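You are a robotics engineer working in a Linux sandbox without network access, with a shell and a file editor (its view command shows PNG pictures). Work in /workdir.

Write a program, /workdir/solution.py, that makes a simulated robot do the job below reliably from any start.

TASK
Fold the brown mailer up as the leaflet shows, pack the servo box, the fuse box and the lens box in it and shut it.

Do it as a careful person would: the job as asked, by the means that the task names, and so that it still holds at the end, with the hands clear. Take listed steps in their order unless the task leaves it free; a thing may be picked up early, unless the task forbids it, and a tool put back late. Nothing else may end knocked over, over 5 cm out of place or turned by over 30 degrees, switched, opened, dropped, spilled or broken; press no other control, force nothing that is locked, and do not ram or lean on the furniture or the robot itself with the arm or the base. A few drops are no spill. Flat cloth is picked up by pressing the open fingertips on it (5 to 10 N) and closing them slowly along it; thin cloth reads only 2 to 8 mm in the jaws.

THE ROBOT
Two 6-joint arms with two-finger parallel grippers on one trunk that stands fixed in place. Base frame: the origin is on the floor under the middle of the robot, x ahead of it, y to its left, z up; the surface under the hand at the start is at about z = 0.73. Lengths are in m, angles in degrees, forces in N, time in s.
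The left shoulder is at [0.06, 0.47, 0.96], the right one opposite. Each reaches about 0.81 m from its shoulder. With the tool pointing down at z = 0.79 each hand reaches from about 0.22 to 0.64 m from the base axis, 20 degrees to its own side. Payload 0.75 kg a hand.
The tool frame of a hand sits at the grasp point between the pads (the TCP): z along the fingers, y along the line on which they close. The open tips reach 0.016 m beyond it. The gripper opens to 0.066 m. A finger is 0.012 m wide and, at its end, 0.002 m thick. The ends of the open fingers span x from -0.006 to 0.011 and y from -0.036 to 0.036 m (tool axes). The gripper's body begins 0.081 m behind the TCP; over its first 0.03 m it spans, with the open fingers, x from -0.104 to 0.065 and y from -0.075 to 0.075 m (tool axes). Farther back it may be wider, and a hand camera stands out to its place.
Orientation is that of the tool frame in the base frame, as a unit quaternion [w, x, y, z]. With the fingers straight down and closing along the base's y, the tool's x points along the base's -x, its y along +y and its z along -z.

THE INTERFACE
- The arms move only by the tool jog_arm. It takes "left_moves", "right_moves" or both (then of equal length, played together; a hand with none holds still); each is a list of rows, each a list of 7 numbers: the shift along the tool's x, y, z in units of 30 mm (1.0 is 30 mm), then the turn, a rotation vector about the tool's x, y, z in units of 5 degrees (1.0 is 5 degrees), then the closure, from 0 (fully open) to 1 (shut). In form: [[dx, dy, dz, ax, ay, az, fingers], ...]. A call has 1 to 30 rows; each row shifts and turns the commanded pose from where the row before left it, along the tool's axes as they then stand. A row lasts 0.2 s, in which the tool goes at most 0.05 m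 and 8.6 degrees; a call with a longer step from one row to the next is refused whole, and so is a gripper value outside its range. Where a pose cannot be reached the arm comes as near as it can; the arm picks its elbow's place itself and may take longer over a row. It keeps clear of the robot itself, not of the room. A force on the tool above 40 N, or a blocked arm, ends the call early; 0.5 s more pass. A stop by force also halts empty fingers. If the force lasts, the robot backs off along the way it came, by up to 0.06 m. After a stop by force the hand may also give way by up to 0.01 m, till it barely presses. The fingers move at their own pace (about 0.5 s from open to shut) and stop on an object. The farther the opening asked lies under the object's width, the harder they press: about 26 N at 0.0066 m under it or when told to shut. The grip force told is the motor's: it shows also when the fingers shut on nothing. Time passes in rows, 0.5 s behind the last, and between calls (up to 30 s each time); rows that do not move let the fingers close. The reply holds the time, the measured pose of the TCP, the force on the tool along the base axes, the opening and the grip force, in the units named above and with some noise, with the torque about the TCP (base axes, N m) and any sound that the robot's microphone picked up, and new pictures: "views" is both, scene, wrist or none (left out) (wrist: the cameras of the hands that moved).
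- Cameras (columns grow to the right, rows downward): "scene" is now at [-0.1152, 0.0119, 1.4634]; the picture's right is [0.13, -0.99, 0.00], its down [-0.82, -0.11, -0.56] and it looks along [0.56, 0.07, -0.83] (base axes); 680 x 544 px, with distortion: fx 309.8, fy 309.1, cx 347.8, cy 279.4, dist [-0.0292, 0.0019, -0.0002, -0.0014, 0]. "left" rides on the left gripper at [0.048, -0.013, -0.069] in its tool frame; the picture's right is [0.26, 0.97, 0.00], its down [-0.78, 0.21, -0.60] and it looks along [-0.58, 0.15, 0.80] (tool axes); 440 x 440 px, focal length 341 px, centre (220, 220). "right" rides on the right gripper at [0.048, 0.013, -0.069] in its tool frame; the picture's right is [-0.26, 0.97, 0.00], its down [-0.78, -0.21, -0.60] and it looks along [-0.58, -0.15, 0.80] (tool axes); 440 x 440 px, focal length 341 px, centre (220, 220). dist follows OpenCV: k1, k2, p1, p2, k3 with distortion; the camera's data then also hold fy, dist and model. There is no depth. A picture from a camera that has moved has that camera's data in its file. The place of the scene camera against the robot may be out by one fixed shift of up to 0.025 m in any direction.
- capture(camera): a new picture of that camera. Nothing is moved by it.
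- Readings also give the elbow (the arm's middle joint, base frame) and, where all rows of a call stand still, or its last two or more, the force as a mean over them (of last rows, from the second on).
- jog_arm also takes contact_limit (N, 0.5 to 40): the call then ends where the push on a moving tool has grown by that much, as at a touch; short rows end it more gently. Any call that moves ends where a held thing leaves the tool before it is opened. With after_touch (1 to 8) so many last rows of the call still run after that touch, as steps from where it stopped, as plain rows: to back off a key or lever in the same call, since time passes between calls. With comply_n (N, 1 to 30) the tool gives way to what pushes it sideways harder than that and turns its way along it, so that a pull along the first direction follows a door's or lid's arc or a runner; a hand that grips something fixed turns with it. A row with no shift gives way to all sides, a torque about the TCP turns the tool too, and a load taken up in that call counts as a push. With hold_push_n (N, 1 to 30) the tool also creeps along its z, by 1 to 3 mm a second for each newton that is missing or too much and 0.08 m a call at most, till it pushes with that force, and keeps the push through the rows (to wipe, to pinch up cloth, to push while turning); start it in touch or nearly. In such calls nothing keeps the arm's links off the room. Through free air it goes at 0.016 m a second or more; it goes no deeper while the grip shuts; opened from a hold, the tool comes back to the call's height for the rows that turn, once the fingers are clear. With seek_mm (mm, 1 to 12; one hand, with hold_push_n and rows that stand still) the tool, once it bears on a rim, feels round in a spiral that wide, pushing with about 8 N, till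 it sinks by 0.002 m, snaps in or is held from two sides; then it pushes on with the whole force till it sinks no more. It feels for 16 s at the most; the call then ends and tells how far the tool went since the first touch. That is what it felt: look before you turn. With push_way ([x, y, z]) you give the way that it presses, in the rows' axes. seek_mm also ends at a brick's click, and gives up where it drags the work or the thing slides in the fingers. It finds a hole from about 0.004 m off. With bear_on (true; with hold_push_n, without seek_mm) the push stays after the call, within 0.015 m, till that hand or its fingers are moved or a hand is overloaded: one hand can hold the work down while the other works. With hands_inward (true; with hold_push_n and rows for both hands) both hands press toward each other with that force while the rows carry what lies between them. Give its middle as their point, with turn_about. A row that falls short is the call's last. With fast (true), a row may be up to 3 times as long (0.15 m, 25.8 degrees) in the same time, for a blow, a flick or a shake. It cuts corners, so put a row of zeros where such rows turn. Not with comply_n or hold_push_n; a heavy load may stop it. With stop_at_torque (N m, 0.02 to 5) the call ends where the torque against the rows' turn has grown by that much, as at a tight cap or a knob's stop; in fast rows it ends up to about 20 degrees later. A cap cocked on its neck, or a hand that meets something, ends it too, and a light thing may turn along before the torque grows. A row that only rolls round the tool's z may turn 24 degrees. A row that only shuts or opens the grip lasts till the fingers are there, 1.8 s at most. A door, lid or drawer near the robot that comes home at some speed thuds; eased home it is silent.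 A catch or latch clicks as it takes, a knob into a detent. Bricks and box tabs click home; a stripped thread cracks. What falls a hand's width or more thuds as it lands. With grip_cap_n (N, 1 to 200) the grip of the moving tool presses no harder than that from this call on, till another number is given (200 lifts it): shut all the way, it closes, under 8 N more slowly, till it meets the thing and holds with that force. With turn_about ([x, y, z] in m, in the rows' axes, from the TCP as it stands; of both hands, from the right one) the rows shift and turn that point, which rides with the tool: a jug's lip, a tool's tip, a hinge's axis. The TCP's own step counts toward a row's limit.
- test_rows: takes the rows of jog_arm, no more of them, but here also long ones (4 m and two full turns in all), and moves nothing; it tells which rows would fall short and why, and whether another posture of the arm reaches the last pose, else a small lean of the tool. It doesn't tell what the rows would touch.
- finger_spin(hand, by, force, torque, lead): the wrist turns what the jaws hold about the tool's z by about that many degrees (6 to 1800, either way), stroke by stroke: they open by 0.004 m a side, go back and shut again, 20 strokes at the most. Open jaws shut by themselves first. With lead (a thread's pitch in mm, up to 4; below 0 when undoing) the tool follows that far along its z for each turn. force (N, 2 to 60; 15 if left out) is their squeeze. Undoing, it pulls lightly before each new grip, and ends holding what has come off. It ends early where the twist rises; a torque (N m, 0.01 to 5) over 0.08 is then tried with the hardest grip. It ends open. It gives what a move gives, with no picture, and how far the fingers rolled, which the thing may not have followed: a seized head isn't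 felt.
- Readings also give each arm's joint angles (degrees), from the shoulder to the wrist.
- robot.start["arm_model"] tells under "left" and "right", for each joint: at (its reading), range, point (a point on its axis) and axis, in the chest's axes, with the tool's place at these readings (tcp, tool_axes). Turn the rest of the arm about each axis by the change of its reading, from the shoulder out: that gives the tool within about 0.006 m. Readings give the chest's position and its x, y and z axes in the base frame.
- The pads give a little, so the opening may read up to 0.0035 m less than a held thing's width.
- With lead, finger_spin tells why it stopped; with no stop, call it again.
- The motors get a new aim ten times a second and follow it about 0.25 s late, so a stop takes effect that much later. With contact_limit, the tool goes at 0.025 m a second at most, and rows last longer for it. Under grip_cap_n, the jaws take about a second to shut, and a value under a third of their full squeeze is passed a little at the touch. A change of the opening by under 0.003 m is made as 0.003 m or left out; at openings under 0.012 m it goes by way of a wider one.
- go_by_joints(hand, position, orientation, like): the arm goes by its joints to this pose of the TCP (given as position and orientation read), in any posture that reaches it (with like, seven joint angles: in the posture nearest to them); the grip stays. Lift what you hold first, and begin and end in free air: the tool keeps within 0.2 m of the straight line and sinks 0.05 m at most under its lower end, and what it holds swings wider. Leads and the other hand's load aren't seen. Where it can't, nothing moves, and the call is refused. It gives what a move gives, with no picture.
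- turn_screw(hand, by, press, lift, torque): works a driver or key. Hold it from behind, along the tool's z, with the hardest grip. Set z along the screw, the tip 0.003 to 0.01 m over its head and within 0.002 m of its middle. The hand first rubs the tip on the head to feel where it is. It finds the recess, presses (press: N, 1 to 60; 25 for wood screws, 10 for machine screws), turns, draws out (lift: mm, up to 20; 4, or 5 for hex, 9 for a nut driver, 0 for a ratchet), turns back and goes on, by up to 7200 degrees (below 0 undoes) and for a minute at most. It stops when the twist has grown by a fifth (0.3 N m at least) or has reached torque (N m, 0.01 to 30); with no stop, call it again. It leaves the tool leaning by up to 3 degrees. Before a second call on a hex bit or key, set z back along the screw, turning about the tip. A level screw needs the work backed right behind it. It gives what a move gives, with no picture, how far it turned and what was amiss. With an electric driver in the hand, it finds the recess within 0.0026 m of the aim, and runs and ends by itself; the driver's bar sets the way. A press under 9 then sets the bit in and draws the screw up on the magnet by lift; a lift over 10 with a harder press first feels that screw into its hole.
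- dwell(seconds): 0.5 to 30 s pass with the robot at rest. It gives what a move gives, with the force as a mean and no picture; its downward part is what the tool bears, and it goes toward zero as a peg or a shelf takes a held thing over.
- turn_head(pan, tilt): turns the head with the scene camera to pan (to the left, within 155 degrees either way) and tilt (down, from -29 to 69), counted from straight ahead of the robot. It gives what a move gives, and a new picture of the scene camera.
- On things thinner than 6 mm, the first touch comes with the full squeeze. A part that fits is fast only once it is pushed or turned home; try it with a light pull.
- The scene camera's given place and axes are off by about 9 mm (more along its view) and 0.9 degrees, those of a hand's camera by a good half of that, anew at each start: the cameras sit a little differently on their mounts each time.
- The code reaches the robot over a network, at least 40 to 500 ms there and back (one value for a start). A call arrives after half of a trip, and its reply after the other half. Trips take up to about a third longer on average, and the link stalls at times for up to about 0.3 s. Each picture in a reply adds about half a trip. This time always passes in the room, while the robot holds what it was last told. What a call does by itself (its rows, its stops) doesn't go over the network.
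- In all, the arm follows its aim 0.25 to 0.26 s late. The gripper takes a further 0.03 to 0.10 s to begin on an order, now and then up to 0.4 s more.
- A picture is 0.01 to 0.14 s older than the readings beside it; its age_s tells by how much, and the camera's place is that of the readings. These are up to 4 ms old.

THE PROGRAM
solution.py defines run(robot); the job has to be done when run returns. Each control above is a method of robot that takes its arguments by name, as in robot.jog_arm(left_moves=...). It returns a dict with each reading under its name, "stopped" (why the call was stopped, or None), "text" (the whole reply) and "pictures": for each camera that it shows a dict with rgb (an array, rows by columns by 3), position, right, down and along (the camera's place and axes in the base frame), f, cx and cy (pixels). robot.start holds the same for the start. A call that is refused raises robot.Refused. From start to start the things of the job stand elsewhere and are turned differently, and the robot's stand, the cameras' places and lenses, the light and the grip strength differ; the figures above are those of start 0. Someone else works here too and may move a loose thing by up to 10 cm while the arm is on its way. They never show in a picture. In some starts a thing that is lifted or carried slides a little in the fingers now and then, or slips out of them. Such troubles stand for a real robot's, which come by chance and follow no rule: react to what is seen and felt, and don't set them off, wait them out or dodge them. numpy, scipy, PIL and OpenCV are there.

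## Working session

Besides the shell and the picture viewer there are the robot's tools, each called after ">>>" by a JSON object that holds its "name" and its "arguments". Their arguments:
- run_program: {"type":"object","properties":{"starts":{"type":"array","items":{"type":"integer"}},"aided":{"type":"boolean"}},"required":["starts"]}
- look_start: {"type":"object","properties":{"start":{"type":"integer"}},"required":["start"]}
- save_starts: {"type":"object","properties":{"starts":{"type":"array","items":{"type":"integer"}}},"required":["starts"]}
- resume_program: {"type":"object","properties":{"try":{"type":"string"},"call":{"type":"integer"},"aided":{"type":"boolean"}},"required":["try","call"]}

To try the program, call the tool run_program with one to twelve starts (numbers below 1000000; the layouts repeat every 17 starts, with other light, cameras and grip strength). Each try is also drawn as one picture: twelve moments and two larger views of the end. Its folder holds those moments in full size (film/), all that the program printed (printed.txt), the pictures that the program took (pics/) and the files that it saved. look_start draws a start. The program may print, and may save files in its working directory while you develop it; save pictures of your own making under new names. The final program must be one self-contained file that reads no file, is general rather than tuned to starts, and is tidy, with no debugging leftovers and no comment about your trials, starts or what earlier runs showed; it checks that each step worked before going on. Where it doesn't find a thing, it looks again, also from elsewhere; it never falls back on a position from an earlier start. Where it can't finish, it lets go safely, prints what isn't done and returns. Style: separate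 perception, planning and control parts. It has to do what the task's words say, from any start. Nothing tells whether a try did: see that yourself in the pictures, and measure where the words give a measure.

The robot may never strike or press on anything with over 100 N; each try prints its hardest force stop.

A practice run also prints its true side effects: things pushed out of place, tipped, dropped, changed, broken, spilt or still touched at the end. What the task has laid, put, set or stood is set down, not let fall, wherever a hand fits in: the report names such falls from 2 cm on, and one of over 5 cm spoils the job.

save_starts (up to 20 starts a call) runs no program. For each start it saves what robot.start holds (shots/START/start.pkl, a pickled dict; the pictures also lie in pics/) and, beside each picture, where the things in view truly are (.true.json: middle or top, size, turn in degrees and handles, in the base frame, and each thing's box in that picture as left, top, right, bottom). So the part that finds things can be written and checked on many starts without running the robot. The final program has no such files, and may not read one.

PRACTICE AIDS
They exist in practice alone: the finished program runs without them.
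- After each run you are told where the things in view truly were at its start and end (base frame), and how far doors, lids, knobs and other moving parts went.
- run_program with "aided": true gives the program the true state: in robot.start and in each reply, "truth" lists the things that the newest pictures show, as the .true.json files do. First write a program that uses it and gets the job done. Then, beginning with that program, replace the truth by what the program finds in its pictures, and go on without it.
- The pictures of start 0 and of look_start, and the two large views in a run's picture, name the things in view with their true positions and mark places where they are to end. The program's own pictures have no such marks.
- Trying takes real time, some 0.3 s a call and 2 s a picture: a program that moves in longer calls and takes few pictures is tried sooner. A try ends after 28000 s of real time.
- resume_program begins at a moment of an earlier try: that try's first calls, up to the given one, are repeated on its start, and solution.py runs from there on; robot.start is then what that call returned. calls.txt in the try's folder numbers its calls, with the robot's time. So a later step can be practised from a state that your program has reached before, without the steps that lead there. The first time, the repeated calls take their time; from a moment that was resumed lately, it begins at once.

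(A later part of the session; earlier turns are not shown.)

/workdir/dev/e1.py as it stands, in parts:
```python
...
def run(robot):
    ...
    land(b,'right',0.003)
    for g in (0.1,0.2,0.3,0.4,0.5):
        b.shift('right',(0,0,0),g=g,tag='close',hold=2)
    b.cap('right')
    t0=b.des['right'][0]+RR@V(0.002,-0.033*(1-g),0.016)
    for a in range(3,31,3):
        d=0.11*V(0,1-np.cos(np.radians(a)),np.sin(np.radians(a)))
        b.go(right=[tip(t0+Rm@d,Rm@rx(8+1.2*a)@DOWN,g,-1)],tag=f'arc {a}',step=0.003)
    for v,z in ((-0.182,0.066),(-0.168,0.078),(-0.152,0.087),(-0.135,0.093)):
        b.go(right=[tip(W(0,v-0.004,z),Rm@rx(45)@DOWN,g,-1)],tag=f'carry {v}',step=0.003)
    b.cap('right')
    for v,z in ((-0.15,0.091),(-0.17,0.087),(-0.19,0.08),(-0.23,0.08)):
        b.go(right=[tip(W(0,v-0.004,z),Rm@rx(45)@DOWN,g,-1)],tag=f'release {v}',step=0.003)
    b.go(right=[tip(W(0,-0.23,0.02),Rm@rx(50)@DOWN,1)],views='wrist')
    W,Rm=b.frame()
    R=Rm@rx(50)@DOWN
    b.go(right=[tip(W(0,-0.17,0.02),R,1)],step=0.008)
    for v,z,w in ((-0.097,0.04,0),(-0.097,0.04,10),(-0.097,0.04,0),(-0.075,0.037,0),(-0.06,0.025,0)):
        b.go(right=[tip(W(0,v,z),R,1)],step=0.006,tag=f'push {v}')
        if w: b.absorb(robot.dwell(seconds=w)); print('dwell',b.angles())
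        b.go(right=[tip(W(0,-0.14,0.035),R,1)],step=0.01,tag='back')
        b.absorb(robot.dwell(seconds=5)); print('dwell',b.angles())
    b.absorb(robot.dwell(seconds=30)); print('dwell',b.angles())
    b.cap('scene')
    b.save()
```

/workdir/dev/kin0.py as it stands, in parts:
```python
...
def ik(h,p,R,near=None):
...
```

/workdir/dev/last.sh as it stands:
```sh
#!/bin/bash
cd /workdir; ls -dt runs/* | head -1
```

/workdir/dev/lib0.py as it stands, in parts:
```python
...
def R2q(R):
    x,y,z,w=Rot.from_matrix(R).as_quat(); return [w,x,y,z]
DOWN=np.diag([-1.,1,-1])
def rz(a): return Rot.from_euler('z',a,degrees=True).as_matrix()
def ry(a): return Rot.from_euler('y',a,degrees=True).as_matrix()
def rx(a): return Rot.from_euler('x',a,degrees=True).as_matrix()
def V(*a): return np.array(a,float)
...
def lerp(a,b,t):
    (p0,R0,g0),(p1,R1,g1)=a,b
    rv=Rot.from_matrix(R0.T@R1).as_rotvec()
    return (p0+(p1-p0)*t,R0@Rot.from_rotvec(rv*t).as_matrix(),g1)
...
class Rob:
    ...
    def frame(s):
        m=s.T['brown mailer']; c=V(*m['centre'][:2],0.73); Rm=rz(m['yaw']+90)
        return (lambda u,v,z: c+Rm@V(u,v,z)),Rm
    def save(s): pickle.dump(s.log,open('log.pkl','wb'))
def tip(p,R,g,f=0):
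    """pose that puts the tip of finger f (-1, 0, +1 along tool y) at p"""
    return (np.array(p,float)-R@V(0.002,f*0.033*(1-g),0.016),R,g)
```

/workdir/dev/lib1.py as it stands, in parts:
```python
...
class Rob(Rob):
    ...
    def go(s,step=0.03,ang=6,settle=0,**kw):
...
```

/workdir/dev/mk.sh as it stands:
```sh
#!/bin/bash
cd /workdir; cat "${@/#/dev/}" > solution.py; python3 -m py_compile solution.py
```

>>> {"name": "run_program", "arguments": {"starts": [4], "aided": true}}

```text
start 4: the program ran to its end; ended at 140 s after 56 calls; force stops 0; side effects: mailer is still touched; picture: runs/013_start4/film.png
truly, at the start (base frame, m): brown mailer middle [0.306, 0.06, 0.731], turned -89.0 degrees; servo box middle [0.438, -0.231, 0.739], turned -18.0 degrees; brown mailer inside top [0.31, 0.06, 0.733], turned -89.0 degrees; fuse box middle [0.296, 0.344, 0.739], turned -11.0 degrees; lens box middle [0.403, 0.298, 0.739], turned 87.0 degrees; brown mailer right outer wall middle [0.307, -0.063, 0.731], turned to -0.0 degrees (shut 90.0, open 0.0); brown mailer right wall top middle [0.307, -0.096, 0.731], turned to 0.0 degrees (shut 90.0, open 0.0); brown mailer right back ear middle [0.392, -0.054, 0.731], turned to 0.0 degrees (shut 90.0, open 0.0); brown mailer right inner wall middle [0.308, -0.129, 0.731], turned to 0.0 degrees (shut 90.0, open 0.0); brown mailer left back ear middle [0.39, 0.175, 0.731], turned to 0.0 degrees (shut 90.0, open 0.0); brown mailer right front ear middle [0.222, -0.056, 0.731], turned to -0.0 degrees (shut 90.0, open 0.0); brown mailer left inner wall middle [0.304, 0.248, 0.731], turned to 0.0 degrees (shut 90.0, open 0.0); brown mailer left wall top middle [0.305, 0.215, 0.731], turned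 to 0.0 degrees (shut 90.0, open 0.0); brown mailer right lid wing middle [0.478, -0.043, 0.731], turned to 0.0 degrees (shut 90.0, open 0.0); brown mailer back wall middle [0.392, 0.06, 0.731], turned to -0.0 degrees (shut 90.0, open 0.0); brown mailer left outer wall middle [0.305, 0.183, 0.731], turned to -0.0 degrees (shut 90.0, open 0.0)
truly, at the end (base frame, m): brown mailer middle [0.311, 0.054, 0.731], turned -89.0 degrees; brown mailer inside top [0.315, 0.054, 0.733], turned -89.0 degrees; fuse box middle [0.296, 0.344, 0.739], turned -11.0 degrees; lens box middle [0.403, 0.298, 0.739], turned 87.0 degrees; brown mailer right wall top middle [0.315, -0.102, 0.732], turned to 8.7 degrees (shut 90.0, open 0.0); brown mailer right inner wall middle [0.315, -0.134, 0.736], turned to -1.4 degrees (shut 90.0, open 0.0); brown mailer right outer wall middle [0.314, -0.069, 0.732], turned to 0.0 degrees (shut 90.0, open 0.0); brown mailer left outer wall middle [0.308, 0.177, 0.732], turned to 0.0 degrees (shut 90.0, open 0.0); brown mailer left back ear middle [0.393, 0.171, 0.732], turned to 0.0 degrees (shut 90.0, open 0.0); brown mailer left wall top middle [0.307, 0.21, 0.732], turned to -0.0 degrees (shut 90.0, open 0.0); brown mailer right back ear middle [0.398, -0.059, 0.732], turned to 0.1 degrees (shut 90.0, open 0.0); brown mailer back wall middle [0.397, 0.056, 0.731], turned to 0.0 degrees (shut 90.0, open 0.0); brown mailer left front ear middle [0.223, 0.167, 0.732], turned to 0.0 degrees (shut 90.0, open 0.0); brown mailer front wall middle [0.225, 0.052, 0.732], turned to 0.1 degrees (shut 90.0, open 0.0); brown mailer right front ear middle [0.229, -0.063, 0.732], turned to -0.0 degrees (shut 90.0, open 0.0); brown mailer left inner wall middle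 [0.306, 0.242, 0.732], turned to -0.0 degrees (shut 90.0, open 0.0)
truly, parts that move: brown mailer right outer wall turns from 90 (shut) to 0 (open) degrees: -0 at the start, -0 to 8.9 on the way, 0 at the end; brown mailer right wall top turns from 90 (shut) to 0 (open) degrees: 0 at the start, 0 to 21.5 on the way, 8.7 at the end; brown mailer right back ear turns from 90 (shut) to 0 (open) degrees: 0 at the start, 0 to 0.1 on the way, 0.1 at the end; brown mailer right inner wall turns from 90 (shut) to 0 (open) degrees: 0 at the start, -1.6 to 14.8 on the way, -1.4 at the end; brown mailer left back ear turns from 90 (shut) to 0 (open) degrees: 0 at the start, 0 to 0 on the way, 0 at the end; brown mailer right front ear turns from 90 (shut) to 0 (open) degrees: -0 at the start, -0 to -0 on the way, -0 at the end; brown mailer left inner wall turns from 90 (shut) to 0 (open) degrees: 0 at the start, 0 to 0 on the way, -0 at the end; brown mailer left wall top turns from 90 (shut) to 0 (open) degrees: 0 at the start, 0 to 0 on the way, -0 at the end
```

```bash
cd /workdir; cat $(dev/last.sh)/log.txt | tail -n +27
```

```text
#27 arc 30 r:312.1,-137.4,804.6 e1,-1,-1 F2,-1,-0 w33 M310,56,731,-89,t0 riw=15 row=9 rwt=22
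#28 carry -0.182 r:311.4,-123.1,819.7 e0,2,1 F-0,-0,-5 w33 M310,56,731,-89,t0 riw=-2 rwt=9
#29 carry -0.168 r:312.7,-109.2,830.9 e2,2,-0 F0,-1,-5 w33 M310,56,731,-89,t0 riw=-2 rwt=9
#30 carry -0.152 r:311.9,-93.2,840.1 e1,2,0 F1,-2,-5 w33 M310,55,731,-89,t0 riw=-2 rwt=9
#31 carry -0.135 r:311.5,-77.2,844.4 e1,1,-2 F-4,-4,2 w33 M310,55,731,-89,t0 riw=-2 rwt=9
#32 cap right M310,55,731,-89,t0 riw=-2 rwt=9
#33 release -0.15 r:310.4,-90.6,843.8 e-0,3,-0 F4,4,-3 w33 M310,55,731,-89,t0 riw=-2 rwt=9
#34 release -0.17 r:310.1,-110.5,840.0 e-1,3,0 F3,5,-4 w33 M310,55,731,-89,t0 riw=-2 rwt=9
#35 release -0.19 r:311.1,-130.1,834.1 e-0,3,1 F5,5,-4 w33 M310,55,731,-89,t0 riw=-2 rwt=9
#36 release -0.23 r:311.9,-169.9,835.0 e-0,4,2 F4,3,-4 w33 M310,55,731,-89,t0 riw=-2 rwt=9
#37  r:312.9,-178.4,761.7 e1,4,1 F-4,-0,4 w0 M310,55,731,-89,t0 riw=-2 rwt=9
#38  r:315.5,-123.8,761.3 e0,3,1 F-3,-4,3 w0 M310,55,731,-89,t0 riw=-2 rwt=9
#39 push -0.097 r:314.8,-51.5,779.1 e1,3,-1 F-3,-4,3 w0 M310,55,731,-89,t0 riw=-2 rwt=9
#40 back r:314.0,-93.9,774.5 e-1,3,-1 F4,4,-6 w0 M310,55,731,-89,t0 riw=-2 rwt=9
dwell M311,55,731,-89,t0 riw=-2 rwt=9
#41 push -0.097 r:314.8,-51.7,779.9 e1,3,-0 F-4,-4,2 w0 M311,55,731,-89,t0 riw=-2 rwt=9
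dwell M311,55,731,-89,t0 riw=-2 rwt=9
#42 back r:315.1,-94.8,774.1 e0,2,-1 F3,4,-4 w0 M311,55,731,-89,t0 riw=-2 rwt=9
dwell M311,55,731,-89,t0 riw=-2 rwt=9
#43 push -0.097 r:314.6,-52.2,778.0 e1,2,-2 F-4,-4,2 w0 M311,55,731,-89,t0 riw=-2 rwt=9
#44 back r:314.4,-94.1,773.3 e-0,3,-2 F4,4,-6 w0 M311,55,731,-89,t0 riw=-2 rwt=9
dwell M311,55,731,-89,t0 riw=-2 rwt=9
#45 push -0.075 r:314.2,-30.3,773.9 e1,2,-3 F-3,-4,3 w0 M311,55,731,-89,t0 riw=-2 rwt=9
#46 back r:315.3,-94.8,773.6 e1,2,-2 F3,4,-5 w0 M311,55,731,-89,t0 riw=-2 rwt=9
dwell M311,54,731,-89,t0 riw=-2 rwt=9
#47 push -0.06 r:315.0,-16.1,762.7 e2,1,-3 F-4,-4,4 w0 M311,54,731,-89,t0 riw=-2 rwt=9
#48 back r:315.7,-95.1,773.0 e1,2,-2 F4,5,-6 w0 M311,54,731,-89,t0 riw=-2 rwt=9
dwell M311,54,731,-89,t0 riw=-2 rwt=9
dwell M311,54,731,-89,t0 riw=-1 rwt=9
#49 cap scene M311,54,731,-89,t0 riw=-1 rwt=9
```

```bash
cd /workdir && python3 - <<'EOF'
s=open('dev/e1.py').read()
s=s.replace("((-0.182,0.066),(-0.168,0.078),(-0.152,0.087),(-0.135,0.093))","((-0.185,0.055),(-0.175,0.058),(-0.165,0.061),(-0.155,0.064))")
s=s.replace("((-0.15,0.091),(-0.17,0.087),(-0.19,0.08),(-0.23,0.08))","((-0.165,0.061),(-0.175,0.058),(-0.19,0.055),(-0.23,0.05))")
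s=s.replace("W(0,-0.23,0.02)","W(0,-0.23,0.012)").replace("W(0,-0.17,0.02),R,1)]","W(0,-0.16,0.012),R,1),tip(W(0,-0.135,0.025),R,1)]")
open('dev/e1.py','w').write(s)
EOF
dev/mk.sh lib0.py kin0.py lib1.py e1.py
```

```text
(no output)
```

>>> {"name": "run_program", "arguments": {"starts": [4], "aided": true}}

```text
start 4: the program ran to its end; ended at 137 s after 56 calls; force stops 0; side effects: mailer is still touched; mailer right inner is still touched; picture: runs/014_start4/film.png
truly, at the start (base frame, m): brown mailer middle [0.306, 0.06, 0.731], turned -89.0 degrees; servo box middle [0.438, -0.231, 0.739], turned -18.0 degrees; brown mailer inside top [0.31, 0.06, 0.733], turned -89.0 degrees; fuse box middle [0.296, 0.344, 0.739], turned -11.0 degrees; lens box middle [0.403, 0.298, 0.739], turned 87.0 degrees; brown mailer right outer wall middle [0.307, -0.063, 0.731], turned to -0.0 degrees (shut 90.0, open 0.0); brown mailer right wall top middle [0.307, -0.096, 0.731], turned to 0.0 degrees (shut 90.0, open 0.0); brown mailer right back ear middle [0.392, -0.054, 0.731], turned to 0.0 degrees (shut 90.0, open 0.0); brown mailer right inner wall middle [0.308, -0.129, 0.731], turned to 0.0 degrees (shut 90.0, open 0.0); brown mailer left back ear middle [0.39, 0.175, 0.731], turned to 0.0 degrees (shut 90.0, open 0.0); brown mailer right front ear middle [0.222, -0.056, 0.731], turned to -0.0 degrees (shut 90.0, open 0.0); brown mailer left inner wall middle [0.304, 0.248, 0.731], turned to 0.0 degrees (shut 90.0, open 0.0); brown mailer left wall top middle [0.305, 0.215, 0.731], turned to 0.0 degrees (shut 90.0, open 0.0); brown mailer right lid wing middle [0.478, -0.043, 0.731], turned to 0.0 degrees (shut 90.0, open 0.0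); brown mailer back wall middle [0.392, 0.06, 0.731], turned to -0.0 degrees (shut 90.0, open 0.0); brown mailer left outer wall middle [0.305, 0.183, 0.731], turned to -0.0 degrees (shut 90.0, open 0.0)
truly, at the end (base frame, m): brown mailer middle [0.315, 0.056, 0.731], turned -86.0 degrees; brown mailer inside top [0.319, 0.056, 0.733], turned -86.0 degrees; fuse box middle [0.296, 0.344, 0.739], turned -11.0 degrees; lens box middle [0.403, 0.298, 0.739], turned 87.0 degrees; brown mailer right inner wall middle [0.324, -0.097, 0.767], turned to 3.0 degrees (shut 90.0, open 0.0); brown mailer left outer wall middle [0.307, 0.179, 0.732], turned to 0.1 degrees (shut 90.0, open 0.0); brown mailer right wall top middle [0.324, -0.096, 0.735], turned to 85.8 degrees (shut 90.0, open 0.0); brown mailer right outer wall middle [0.322, -0.067, 0.731], turned to -0.2 degrees (shut 90.0, open 0.0); brown mailer left back ear middle [0.392, 0.176, 0.732], turned to 0.0 degrees (shut 90.0, open 0.0); brown mailer left wall top middle [0.305, 0.212, 0.732], turned to -0.0 degrees (shut 90.0, open 0.0); brown mailer back wall middle [0.401, 0.061, 0.731], turned to 0.0 degrees (shut 90.0, open 0.0); brown mailer left front ear middle [0.223, 0.166, 0.732], turned to 0.0 degrees (shut 90.0, open 0.0); brown mailer front wall middle [0.229, 0.051, 0.732], turned to 0.1 degrees (shut 90.0, open 0.0); brown mailer right back ear middle [0.406, -0.053, 0.732], turned to 0.0 degrees (shut 90.0, open 0.0); brown mailer right front ear middle [0.237, -0.064, 0.732], turned to -0.0 degrees (shut 90.0, open 0.0); brown mailer left inner wall middle [0.303, 0.244, 0.732], turned to -0.0 degrees (shut 90.0, open 0.0)
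truly, parts that move: brown mailer right outer wall turns from 90 (shut) to 0 (open) degrees: -0 at the start, -0.2 to 13.4 on the way, -0.2 at the end; brown mailer right wall top turns from 90 (shut) to 0 (open) degrees: 0 at the start, -0.1 to 146.5 on the way, 85.8 at the end; brown mailer right back ear turns from 90 (shut) to 0 (open) degrees: 0 at the start, 0 to 0 on the way, 0 at the end; brown mailer right inner wall turns from 90 (shut) to 0 (open) degrees: 0 at the start, -0.1 to 14.7 on the way, 3 at the end; brown mailer left back ear turns from 90 (shut) to 0 (open) degrees: 0 at the start, 0 to 0 on the way, 0 at the end; brown mailer right front ear turns from 90 (shut) to 0 (open) degrees: -0 at the start, -0 to -0 on the way, -0 at the end; brown mailer left inner wall turns from 90 (shut) to 0 (open) degrees: 0 at the start, 0 to 0 on the way, -0 at the end; brown mailer left wall top turns from 90 (shut) to 0 (open) degrees: 0 at the start, 0 to 0 on the way, -0 at the end
```

```bash
cd /workdir; cat $(dev/last.sh)/log.txt | tail -n +27 | cut -d' ' -f1-3,5-
```

```text
#27 arc 30 e1,-1,-0 F1,-2,1 w34 M310,56,731,-89,t0 riw=14 row=9 rwt=21
#28 carry -0.185 e1,0,-1 F-5,-7,4 w33 M310,56,731,-89,t0 riw=15 row=3 rwt=40
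#29 carry -0.175 e1,-1,-1 F-4,-7,5 w33 M310,56,731,-89,t0 riw=15 rwt=53
#30 carry -0.165 e1,1,1 F-4,-6,5 w33 M310,56,731,-89,t0 riw=14 rwt=64
#31 carry -0.155 e1,1,-1 F-5,-5,3 w33 M310,56,731,-89,t0 riw=13 rwt=74
#32 cap right riw=13 rwt=74
#33 release -0.165 e1,1,0 F4,3,-4 w33 M310,56,731,-89,t0 riw=9 rwt=69
#34 release -0.175 e1,1,0 F4,3,-4 w33 M310,56,731,-89,t0 riw=7 rwt=61
#35 release -0.19 e-0,3,0 F5,4,-4 w33 M310,56,731,-89,t0 riw=1 row=1 rwt=36
#36 release -0.23 e0,2,2 F3,4,-5 w33 M310,56,731,-89,t0 riw=1 row=1 rwt=36
#37  r:313.3,-180.6,753.8 F-3,-0,3 w0 M310,55,731,-89,t0 riw=1 row=1 rwt=36
#38  r:322.7,-104.8,758.7 F-2,-12,-4 w0 M312,56,731,-88,t0 riw=2 row=13 rwt=62
#39 push -0.097 e4,-1,-1 F-1,-2,-4 w0 M314,57,731,-87,t0 riw=8 row=11 rwt=132
#40 back r:315.6,-96.5,774.6 F3,3,-6 w0 M314,57,731,-87,t0 riw=4 row=5 rwt=97
dwell M314,57,731,-87,t0 riw=4 rwt=95
#41 push -0.097 e3,-1,-1 F-2,-6,3 w0 M314,57,731,-87,t0 riw=7 row=10 rwt=134
dwell M314,57,731,-87,t0 riw=7 rwt=134
#42 back r:315.9,-96.6,774.7 F3,4,-5 w0 M314,57,731,-87,t0 riw=3 row=4 rwt=99
dwell M314,57,731,-87,t0 riw=3 rwt=98
#43 push -0.097 e3,-2,-1 F-4,-5,4 w0 M314,57,731,-87,t0 riw=6 row=10 rwt=135
#44 back r:315.3,-96.6,773.6 F3,4,-4 w0 M314,57,731,-87,t0 riw=3 row=4 rwt=100
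dwell M314,57,731,-87,t0 riw=3 rwt=99
#45 push -0.075 e3,-1,-2 F-3,-5,4 w0 M314,57,731,-87,t0 riw=6 row=6 rwt=138
#46 back r:317.5,-80.6,798.3 F-1,5,14 w0 M314,57,731,-87,t0 riw=4 rwt=93
dwell M314,57,731,-87,t0 riw=4
#47 push -0.06 e2,-1,-2 F-2,-5,4 w0 M314,56,731,-87,t0 riw=6 row=4 rwt=146
#48 back r:315.6,-81.3,797.4 F-2,4,15 w0 M314,56,731,-87,t0 riw=3 rwt=89
dwell M315,56,731,-87,t0 riw=3
dwell M315,56,731,-86,t0 riw=3
#49 cap scene riw=3 rwt=86
```

```bash
cd /workdir && cat > dev/e2.py <<'EOF'
CAM={'left':(V(0.048,-0.013,-0.069),V(-0.58,0.15,0.80)),'right':(V(0.048,0.013,-0.069),V(-0.58,-0.15,0.80))}
def run(robot):
    b=Rob(robot); rng=np.random.default_rng(3)
    W,Rm=b.frame()
    park={'left':(V(0.3,0.33,0.98),DOWN,0),'right':(V(0.3,-0.33,0.98),DOWN,0)}
    b.go(left=[park['left']],right=[park['right']],views='both')
    for h,s in (('left',1),('right',-1)):
        n=0
        while n<22:
            R=rx(-s*rng.uniform(-5,50))@ry(rng.uniform(-20,35))@rz(-s*rng.uniform(-30,120))@DOWN
            d=R@CAM[h][1]
            if d[2]>-0.55: continue
            tgt=W(rng.uniform(-0.07,0.2),s*rng.uniform(0.0,0.14),0)
            dist=rng.uniform(0.14,0.3)
            p=tgt-d*dist-R@CAM[h][0]
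            if p[2]<0.78 or (p-0.1*R[:,2])[0]<0.28: continue
            q=ik(h,p,R,near=b.q[h])
            if q is None or q[2]<0.6 or q[4]<0.3 or abs(q[3])>2.2 or abs(q[5])>2.6: continue
            mid=[lerp(b.des[h],(p,R,0),t) for t in np.linspace(0,1,12)]
            qs=[ik(h,m[0],m[1],near=b.q[h]) for m in mid]
            if any(x is None or x[4]<0.25 for x in qs): continue
            b.go(**{h:[(p,R,0)]},views='wrist',hold=1); n+=1
        p,R,g=b.des[h]
        robot.go_by_joints(hand=h,position=list(park[h][0]),orientation=R2q(DOWN))
    b.save()
EOF
dev/mk.sh lib0.py kin0.py lib1.py e2.py
```

```text
(no output)
```

>>> {"name": "run_program", "arguments": {"starts": [4,6], "aided": true}}

```text
start 4: the program ran to its end; ended at 145 s after 47 calls; force stops 0; side effects: none; picture: runs/015_start4/film.png
truly, at the start (base frame, m): brown mailer middle [0.306, 0.06, 0.731], turned -89.0 degrees; servo box middle [0.438, -0.231, 0.739], turned -18.0 degrees; brown mailer inside top [0.31, 0.06, 0.733], turned -89.0 degrees; fuse box middle [0.296, 0.344, 0.739], turned -11.0 degrees; lens box middle [0.403, 0.298, 0.739], turned 87.0 degrees; brown mailer right outer wall middle [0.307, -0.063, 0.731], turned to -0.0 degrees (shut 90.0, open 0.0); brown mailer right wall top middle [0.307, -0.096, 0.731], turned to 0.0 degrees (shut 90.0, open 0.0); brown mailer right back ear middle [0.392, -0.054, 0.731], turned to 0.0 degrees (shut 90.0, open 0.0); brown mailer right inner wall middle [0.308, -0.129, 0.731], turned to 0.0 degrees (shut 90.0, open 0.0); brown mailer left back ear middle [0.39, 0.175, 0.731], turned to 0.0 degrees (shut 90.0, open 0.0); brown mailer right front ear middle [0.222, -0.056, 0.731], turned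 to -0.0 degrees (shut 90.0, open 0.0); brown mailer left inner wall middle [0.304, 0.248, 0.731], turned to 0.0 degrees (shut 90.0, open 0.0); brown mailer left wall top middle [0.305, 0.215, 0.731], turned to 0.0 degrees (shut 90.0, open 0.0); brown mailer right lid wing middle [0.478, -0.043, 0.731], turned to 0.0 degrees (shut 90.0, open 0.0); brown mailer back wall middle [0.392, 0.06, 0.731], turned to -0.0 degrees (shut 90.0, open 0.0); brown mailer left outer wall middle [0.305, 0.183, 0.731], turned to -0.0 degrees (shut 90.0, open 0.0)
truly, at the end (base frame, m): brown mailer middle [0.306, 0.06, 0.731], turned -89.0 degrees; servo box middle [0.438, -0.231, 0.739], turned -18.0 degrees; brown mailer inside top [0.31, 0.06, 0.733], turned -89.0 degrees; fuse box middle [0.296, 0.344, 0.739], turned -11.0 degrees; lens box middle [0.403, 0.298, 0.739], turned 87.0 degrees; brown mailer left inner wall middle [0.304, 0.248, 0.731], turned to 0.0 degrees (shut 90.0, open 0.0); measuring glass middle [0.405, 0.43, 0.763], turned -70.0 degrees; brown mailer left wall top middle [0.305, 0.215, 0.731], turned to 0.0 degrees (shut 90.0, open 0.0); brown mailer left outer wall middle [0.305, 0.183, 0.731], turned to -0.0 degrees (shut 90.0, open 0.0); hopper cover middle [0.3, 0.495, 0.742], turned -90.0 degrees; brown mailer left front ear middle [0.22, 0.174, 0.731], turned to -0.0 degrees (shut 90.0, open 0.0); brown mailer left back ear middle [0.39, 0.175, 0.731], turned to 0.0 degrees (shut 90.0, open 0.0); brown mailer right inner wall middle [0.308, -0.129, 0.731], turned to 0.0 degrees (shut 90.0, open 0.0); brown mailer right wall top middle [0.307, -0.096, 0.731], turned to 0.0 degrees (shut 90.0, open 0.0); glass cradle middle [0.51, 0.435, 0.742], turned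 -90.0 degrees; brown mailer left lid wing middle [0.476, 0.165, 0.731], turned to 0.0 degrees (shut 90.0, open 0.0)
truly, parts that move: brown mailer right outer wall turns from 90 (shut) to 0 (open) degrees: -0 at the start, -0 to -0 on the way, -0 at the end; brown mailer right wall top turns from 90 (shut) to 0 (open) degrees: 0 at the start, 0 to 0 on the way, 0 at the end; brown mailer right back ear turns from 90 (shut) to 0 (open) degrees: 0 at the start, 0 to 0 on the way, 0 at the end; brown mailer right inner wall turns from 90 (shut) to 0 (open) degrees: 0 at the start, 0 to 0 on the way, 0 at the end; brown mailer left back ear turns from 90 (shut) to 0 (open) degrees: 0 at the start, 0 to 0 on the way, 0 at the end; brown mailer right front ear turns from 90 (shut) to 0 (open) degrees: -0 at the start, -0 to -0 on the way, -0 at the end; brown mailer left inner wall turns from 90 (shut) to 0 (open) degrees: 0 at the start, 0 to 0 on the way, 0 at the end; brown mailer left wall top turns from 90 (shut) to 0 (open) degrees: 0 at the start, 0 to 0 on the way, 0 at the end

start 6: the program ran to its end; ended at 145 s after 47 calls; force stops 0; side effects: none; picture: runs/015_start6/film.png
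truly, at the start (base frame, m): brown mailer middle [0.344, 0.061, 0.731], turned -100.0 degrees; servo box middle [0.464, -0.163, 0.739], turned 73.0 degrees; brown mailer inside top [0.348, 0.061, 0.733], turned -100.0 degrees; fuse box middle [0.3, 0.353, 0.739], turned -173.0 degrees; lens box middle [0.423, 0.326, 0.739], turned 26.0 degrees; measuring glass middle [0.405, 0.43, 0.763], turned -70.0 degrees; brown mailer right outer wall middle [0.322, -0.06, 0.731], turned to -0.0 degrees (shut 90.0, open 0.0); brown mailer right front ear middle [0.241, -0.037, 0.731], turned to -0.0 degrees (shut 90.0, open 0.0); brown mailer right wall top middle [0.317, -0.092, 0.731], turned to 0.0 degrees (shut 90.0, open 0.0); brown mailer right inner wall middle [0.311, -0.124, 0.731], turned to 0.0 degrees (shut 90.0, open 0.0); hopper cover middle [0.3, 0.495, 0.742], turned -90.0 degrees; brown mailer left inner wall middle [0.377, 0.247, 0.731], turned to 0.0 degrees (shut 90.0, open 0.0); brown mailer right back ear middle [0.407, -0.067, 0.731], turned to 0.0 degrees (shut 90.0, open 0.0); brown mailer left wall top middle [0.371, 0.215, 0.731], turned to 0.0 degrees (shut 90.0, open 0.0); brown mailer front wall middle [0.26, 0.076, 0.731], turned to 0.0 degrees (shut 90.0, open 0.0); glass cradle middle [0.51, 0.435, 0.742], turned -90.0 degrees
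truly, at the end (base frame, m): brown mailer middle [0.343, 0.062, 0.732], turned -100.0 degrees; servo box middle [0.464, -0.163, 0.739], turned 73.0 degrees; brown mailer inside top [0.347, 0.061, 0.733], turned -100.0 degrees; fuse box middle [0.3, 0.353, 0.739], turned -173.0 degrees; lens box middle [0.423, 0.326, 0.739], turned 26.0 degrees; measuring glass middle [0.405, 0.43, 0.763], turned -70.0 degrees; brown mailer left inner wall middle [0.376, 0.247, 0.732], turned to -0.0 degrees (shut 90.0, open 0.0); brown mailer left wall top middle [0.37, 0.216, 0.732], turned to -0.0 degrees (shut 90.0, open 0.0); brown mailer left front ear middle [0.28, 0.19, 0.732], turned to 0.0 degrees (shut 90.0, open 0.0); hopper cover middle [0.3, 0.495, 0.742], turned -90.0 degrees; brown mailer left outer wall middle [0.365, 0.183, 0.732], turned to 0.0 degrees (shut 90.0, open 0.0); brown mailer right inner wall middle [0.311, -0.123, 0.732], turned to 0.0 degrees (shut 90.0, open 0.0); glass cradle middle [0.51, 0.435, 0.742], turned -90.0 degrees; brown mailer left back ear middle [0.447, 0.161, 0.732], turned to 0.0 degrees (shut 90.0, open 0.0); brown mailer right wall top middle [0.317, -0.091, 0.732], turned to 0.0 degrees (shut 90.0, open 0.0); brown mailer front wall middle [0.259, 0.077, 0.732], turned to 0.0 degrees (shut 90.0, open 0.0)
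truly, parts that move: brown mailer right outer wall turns from 90 (shut) to 0 (open) degrees: -0 at the start, -0 to -0 on the way, -0 at the end; brown mailer right front ear turns from 90 (shut) to 0 (open) degrees: -0 at the start, -0 to -0 on the way, -0 at the end; brown mailer right wall top turns from 90 (shut) to 0 (open) degrees: 0 at the start, 0 to 0 on the way, 0 at the end; brown mailer right inner wall turns from 90 (shut) to 0 (open) degrees: 0 at the start, 0 to 0 on the way, 0 at the end; brown mailer left inner wall turns from 90 (shut) to 0 (open) degrees: 0 at the start, 0 to 0 on the way, -0 at the end; brown mailer right back ear turns from 90 (shut) to 0 (open) degrees: 0 at the start, 0 to 0 on the way, -0 at the end; brown mailer left wall top turns from 90 (shut) to 0 (open) degrees: 0 at the start, 0 to 0 on the way, -0 at the end; brown mailer front wall turns from 90 (shut) to 0 (open) degrees: 0 at the start, 0 to 0 on the way, 0 at the end
```

```bash
cd /workdir; ls -d runs/015*; grep -c . runs/015*/log.txt; grep -i 'short\|stopped' runs/015*/log.txt | cut -c1-200
```

```text
runs/015_start4
runs/015_start6
runs/015_start4/log.txt:45
runs/015_start6/log.txt:45
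```

```bash
cd /workdir; ls; ls dev runs | head -80; cat dev/lib0.py dev/kin0.py dev/lib1.py
```

```text
__pycache__
dev
pics
runs
shots
solution.py
start0
dev:
base.py
e1.py
e2.py
f1.py
kin.py
kin0.py
last.sh
lib0.py
lib1.py
mk.sh
mont.py
plot.py

runs:
002_start7
003_start0
004_start16
005_start4
006_start4
007_start4
008_start1
008_start4
009_start4
010_start4
011_start4
012_start4
013_start4
014_start4
015_start4
015_start6
import numpy as np, pickle, cv2
from scipy.spatial.transform import Rotation as Rot
np.set_printoptions(precision=4,suppress=True,linewidth=200)
def q2R(q): return Rot.from_quat([q[1],q[2],q[3],q[0]]).as_matrix()
def R2q(R):
    x,y,z,w=Rot.from_matrix(R).as_quat(); return [w,x,y,z]
DOWN=np.diag([-1.,1,-1])
def rz(a): return Rot.from_euler('z',a,degrees=True).as_matrix()
def ry(a): return Rot.from_euler('y',a,degrees=True).as_matrix()
def rx(a): return Rot.from_euler('x',a,degrees=True).as_matrix()
def V(*a): return np.array(a,float)
LOG=open('log.txt','w')
def print(*a):
    LOG.write(' '.join(str(x) for x in a)+'\n'); LOG.flush()
DES="des"
HANDS=('left','right')
def interp(a,b,step,ang):
    (p0,R0,g0),(p1,R1,g1)=a,b
    rv=Rot.from_matrix(R0.T@R1).as_rotvec()
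    return max(1,int(np.ceil(max(np.linalg.norm(p1-p0)/step,np.degrees(np.linalg.norm(rv))/ang)-1e-9)))
def lerp(a,b,t):
    (p0,R0,g0),(p1,R1,g1)=a,b
    rv=Rot.from_matrix(R0.T@R1).as_rotvec()
    return (p0+(p1-p0)*t,R0@Rot.from_rotvec(rv*t).as_matrix(),g1)
def row(a,b):
    (p0,R0,g0),(p1,R1,g1)=a,b
    return [float(v) for v in list(R0.T@(p1-p0)/0.03)+list(np.degrees(Rot.from_matrix(R0.T@R1).as_rotvec())/5)+[g1]]
def fmt(v,n=0): return ','.join(f'{x:.{n}f}' for x in v)
class Rob:
    def __init__(s,robot):
        s.robot=robot; s.r=robot.start; s.n=0; s.T={}; s.log=[]
        s.cmd={h:(*s.pose(h),round(1-min(1,s.r[h+'_gripper_width']/0.066),1)) for h in HANDS}
        s.absorb(s.r)
    def pose(s,h): return np.array(s.r[h+'_position']),q2R(s.r[h+'_orientation'])
    def absorb(s,r):
        if 'left_position' in r: s.r=r
        s.seen=[]
        for t in r.get('truth',[]): s.T[t['name'].replace('brown mailer ','')]=t; s.seen.append(t['name'].replace('brown mailer ',''))
        s.log.append(r)
    def angles(s):
        m=s.T['brown mailer']
        return f"M{','.join(str(round(1000*x)) for x in m['centre'])},{m['yaw']:.0f},t{m['tilt']:.0f} "+' '.join(''.join(w[0] for w in n.split())+f"={s.T[n]['now']:.0f}" for n in sorted(s.seen) if 'now' in s.T[n] and abs(s.T[n]['now'])>0.5)
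    def move(s,step=0.04,ang=7,views='none',tag='',hold=0,**kw):
        paths={h:kw.pop(h) for h in HANDS if h in kw}
        n=max(len(p) for p in paths.values())
        seq={h:[s.cmd[h]] for h in paths}
        for i in range(n):
            k=max(interp(seq[h][-1],paths[h][min(i,len(paths[h])-1)],step,ang) for h in paths)
            for h in paths:
                a=seq[h][-1];b=paths[h][min(i,len(paths[h])-1)]
                seq[h]+=[lerp(a,b,(j+1)/k) for j in range(k)]
        for h in paths: seq[h]+=[seq[h][-1]]*hold
        N=len(next(iter(seq.values())))-1
        for i0 in range(0,N,30):
            i1=min(N,i0+30)
            r=s.robot.jog_arm(**{h+'_moves':[row(seq[h][i],seq[h][i+1]) for i in range(i0,i1)] for h in paths},views=views if i1==N else 'none',**kw)
            s.absorb(r); s.n+=1
            for h in paths: s.cmd[h]=seq[h][i1]
            extra=[l for l in r['text'].split('\n') if not l.startswith(('time','left_','right_','chest','head pan','left joints allow','right joints allow'))]
            if r['stopped'] or any('short' in l for l in extra):
                for h in paths: s.cmd[h]=(*s.pose(h),s.cmd[h][2])
                break
        out=f"#{s.n} {tag}"
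        for h in paths:
            p,R=s.pose(h)
            out+=f" {h[0]}:{fmt(1000*p,1)} e{fmt(1000*(p-(s.des[h][0] if hasattr(s,DES) else seq[h][-1][0])))} F{fmt(r[h+'_contact_force'])} w{1000*r[h+'_gripper_width']:.0f}"
        print(out,s.angles(),*[e[:100] for e in extra if 'stops so far' not in e])
        return r
    def cap(s,c):
        r=s.robot.capture(camera=c); s.absorb(r); s.n+=1
        print(f'#{s.n} cap',c,s.angles()); return r['pictures'][c]
    def shift(s,h,d,g=None,**kw):
        p,R,g0=s.cmd[h]; return s.move(**{h:[(p+V(*d),R,g0 if g is None else g)]},**kw)
    def touch(s,h,press=0.0):
        """down until the reading stops following; leaves the command `press` under the reading"""
        for i in range(20):
            z0=s.pose(h)[0][2]; s.shift(h,(0,0,-0.003),tag='touch')
            if s.pose(h)[0][2]-s.cmd[h][0][2]>0.0065 and z0-s.pose(h)[0][2]<0.0008: break
        s.shift(h,(0,0,s.pose(h)[0][2]-s.cmd[h][0][2]-press),tag='rest')
    def frame(s):
        m=s.T['brown mailer']; c=V(*m['centre'][:2],0.73); Rm=rz(m['yaw']+90)
        return (lambda u,v,z: c+Rm@V(u,v,z)),Rm
    def save(s): pickle.dump(s.log,open('log.pkl','wb'))
def tip(p,R,g,f=0):
    """pose that puts the tip of finger f (-1, 0, +1 along tool y) at p"""
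    return (np.array(p,float)-R@V(0.002,f*0.033*(1-g),0.016),R,g)
SH={'left':V(0.06,0.47,0.96),'right':V(0.06,-0.47,0.96)}
UP=np.hypot(0.05955,0.3); UPA=np.arctan2(0.05955,0.3); FORE=0.3; HAND=0.1997
FL=np.array([[0,0,1.],[0,1,0],[-1,0,0]])
def _rx(a): c,s=np.cos(a),np.sin(a); return np.array([[1,0,0],[0,c,-s],[0,s,c]])
def _ry(a): c,s=np.cos(a),np.sin(a); return np.array([[c,0,s],[0,1,0],[-s,0,c]])
def _rz(a): c,s=np.cos(a),np.sin(a); return np.array([[c,-s,0],[s,c,0],[0,0,1]])
def fk(h,q):
    A=_rz(q[0]); e=SH[h]+A@V(UP*np.sin(q[1]+UPA),0,UP*np.cos(q[1]+UPA))
    B=A@_ry(q[1]+q[2]-np.pi/2); w=e+FORE*B[:,0]
    R=B@_rx(q[3])@_ry(q[4])@_rx(q[5])@FL
    return w+HAND*R[:,2],R
def ik(h,p,R,near=None):
    d=p-HAND*R[:,2]-SH[h]; a1=np.arctan2(d[1],d[0]); r=np.hypot(d[0],d[1]); L=np.hypot(r,d[2])
    c=(L*L-UP*UP-FORE*FORE)/(2*UP*FORE)
    if abs(c)>1: return None
    bend=np.arccos(c); a2=np.arctan2(r,d[2])-np.arctan2(FORE*np.sin(bend),UP+FORE*c)-UPA; a3=bend+UPA
    M=(_rz(a1)@_ry(a2+a3-np.pi/2)).T@R@FL.T
    a5=np.arccos(np.clip(M[0,0],-1,1)); a4=np.arctan2(M[1,0],-M[2,0]); a6=np.arctan2(M[0,1],M[0,2])
    q=V(a1,a2,a3,a4,a5,a6)
    if near is not None:
        alt=V(a1,a2,a3,a4+np.pi,-a5,a6+np.pi)
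        q,alt=[near+(x-near+np.pi)%(2*np.pi)-np.pi for x in (q,alt)]
        if np.abs(alt-near).sum()<np.abs(q-near).sum(): q=alt
    return q
def joints(h,r):
    j=np.radians(r[h+'_joint angles']); s=-1 if h=='left' else 1
    return V(s*j[0],j[1],j[3],s*j[4],j[5],s*j[6])
PLAY=np.radians([0.32,0.62,0.45,0.15,0.14,0.15])
class Rob(Rob):
    """moves in terms of the wanted reading; the joints' play is fed forward"""
    def __init__(s,robot,sync=True):
        super().__init__(robot)
        s.des={};s.q={};s.off={};s.trim={}
        for h in HANDS:
            if sync: s.cmd[h]=(s.cmd[h][0],DOWN,s.cmd[h][2])
            s.des[h]=s.cmd[h]; s.q[h]=ik(h,*s.cmd[h][:2],near=joints(h,s.r)); s.off[h]=np.zeros(6); s.trim[h]=np.zeros(3)
    def go(s,step=0.03,ang=6,settle=0,**kw):
        paths={h:kw.pop(h) for h in HANDS if h in kw}
        n=max(len(p) for p in paths.values())
        seq={h:[s.des[h]] for h in paths}
        for i in range(n):
            k=max(interp(seq[h][-1],paths[h][min(i,len(paths[h])-1)],step,ang) for h in paths)
            for h in paths:
                a=seq[h][-1];b=paths[h][min(i,len(paths[h])-1)]
                seq[h]+=[lerp(a,b,(j+1)/k) for j in range(k)]
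        out={}
        for h in paths:
            out[h]=[]
            for p,R,g in seq[h][1:]:
                q=ik(h,p+s.trim[h],R,near=s.q[h])
                if q is None: raise RuntimeError(f'{h} cannot reach {p}')
                s.off[h]=np.clip(s.off[h]+6*(q-s.q[h]),-PLAY,PLAY); s.q[h]=q
                out[h].append((*fk(h,q+s.off[h]),g))
            s.des[h]=seq[h][-1]
        views=kw.pop('views','none')
        r=s.move(step=0.049,ang=8.5,views='none' if settle else views,**out,**kw)
        for h in paths:
            if s.cmd[h][0] is not out[h][-1][0] and np.linalg.norm(s.cmd[h][0]-out[h][-1][0])>1e-6:
                s.des[h]=s.cmd[h]; s.off[h]=np.zeros(6); s.trim[h]=np.zeros(3); s.q[h]=ik(h,*s.cmd[h][:2],near=joints(h,s.r))
        if settle:
            for h in paths: s.trim[h]=s.trim[h]+s.des[h][0]-s.pose(h)[0]
            return s.go(settle=settle-1,views=views,tag='settle',**{h:[s.des[h]] for h in paths})
        return r
    def shift(s,h,d,g=None,**kw):
        p,R,g0=s.des[h]; return s.go(**{h:[(p+V(*d),R,g0 if g is None else g)]},**kw)
    def touch(s,h,press=0.0):
        for i in range(20):
            z0=s.pose(h)[0][2]; s.shift(h,(0,0,-0.003),tag='touch')
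            if s.pose(h)[0][2]-s.des[h][0][2]>0.002 and z0-s.pose(h)[0][2]<0.0008: break
        s.shift(h,(0,0,s.pose(h)[0][2]-s.des[h][0][2]-press),tag='rest')
    def tipnow(s,h,f):
        p,R=s.pose(h); return p+R@V(0.002,f*s.r[h+'_gripper_width']/2,0.016)
```

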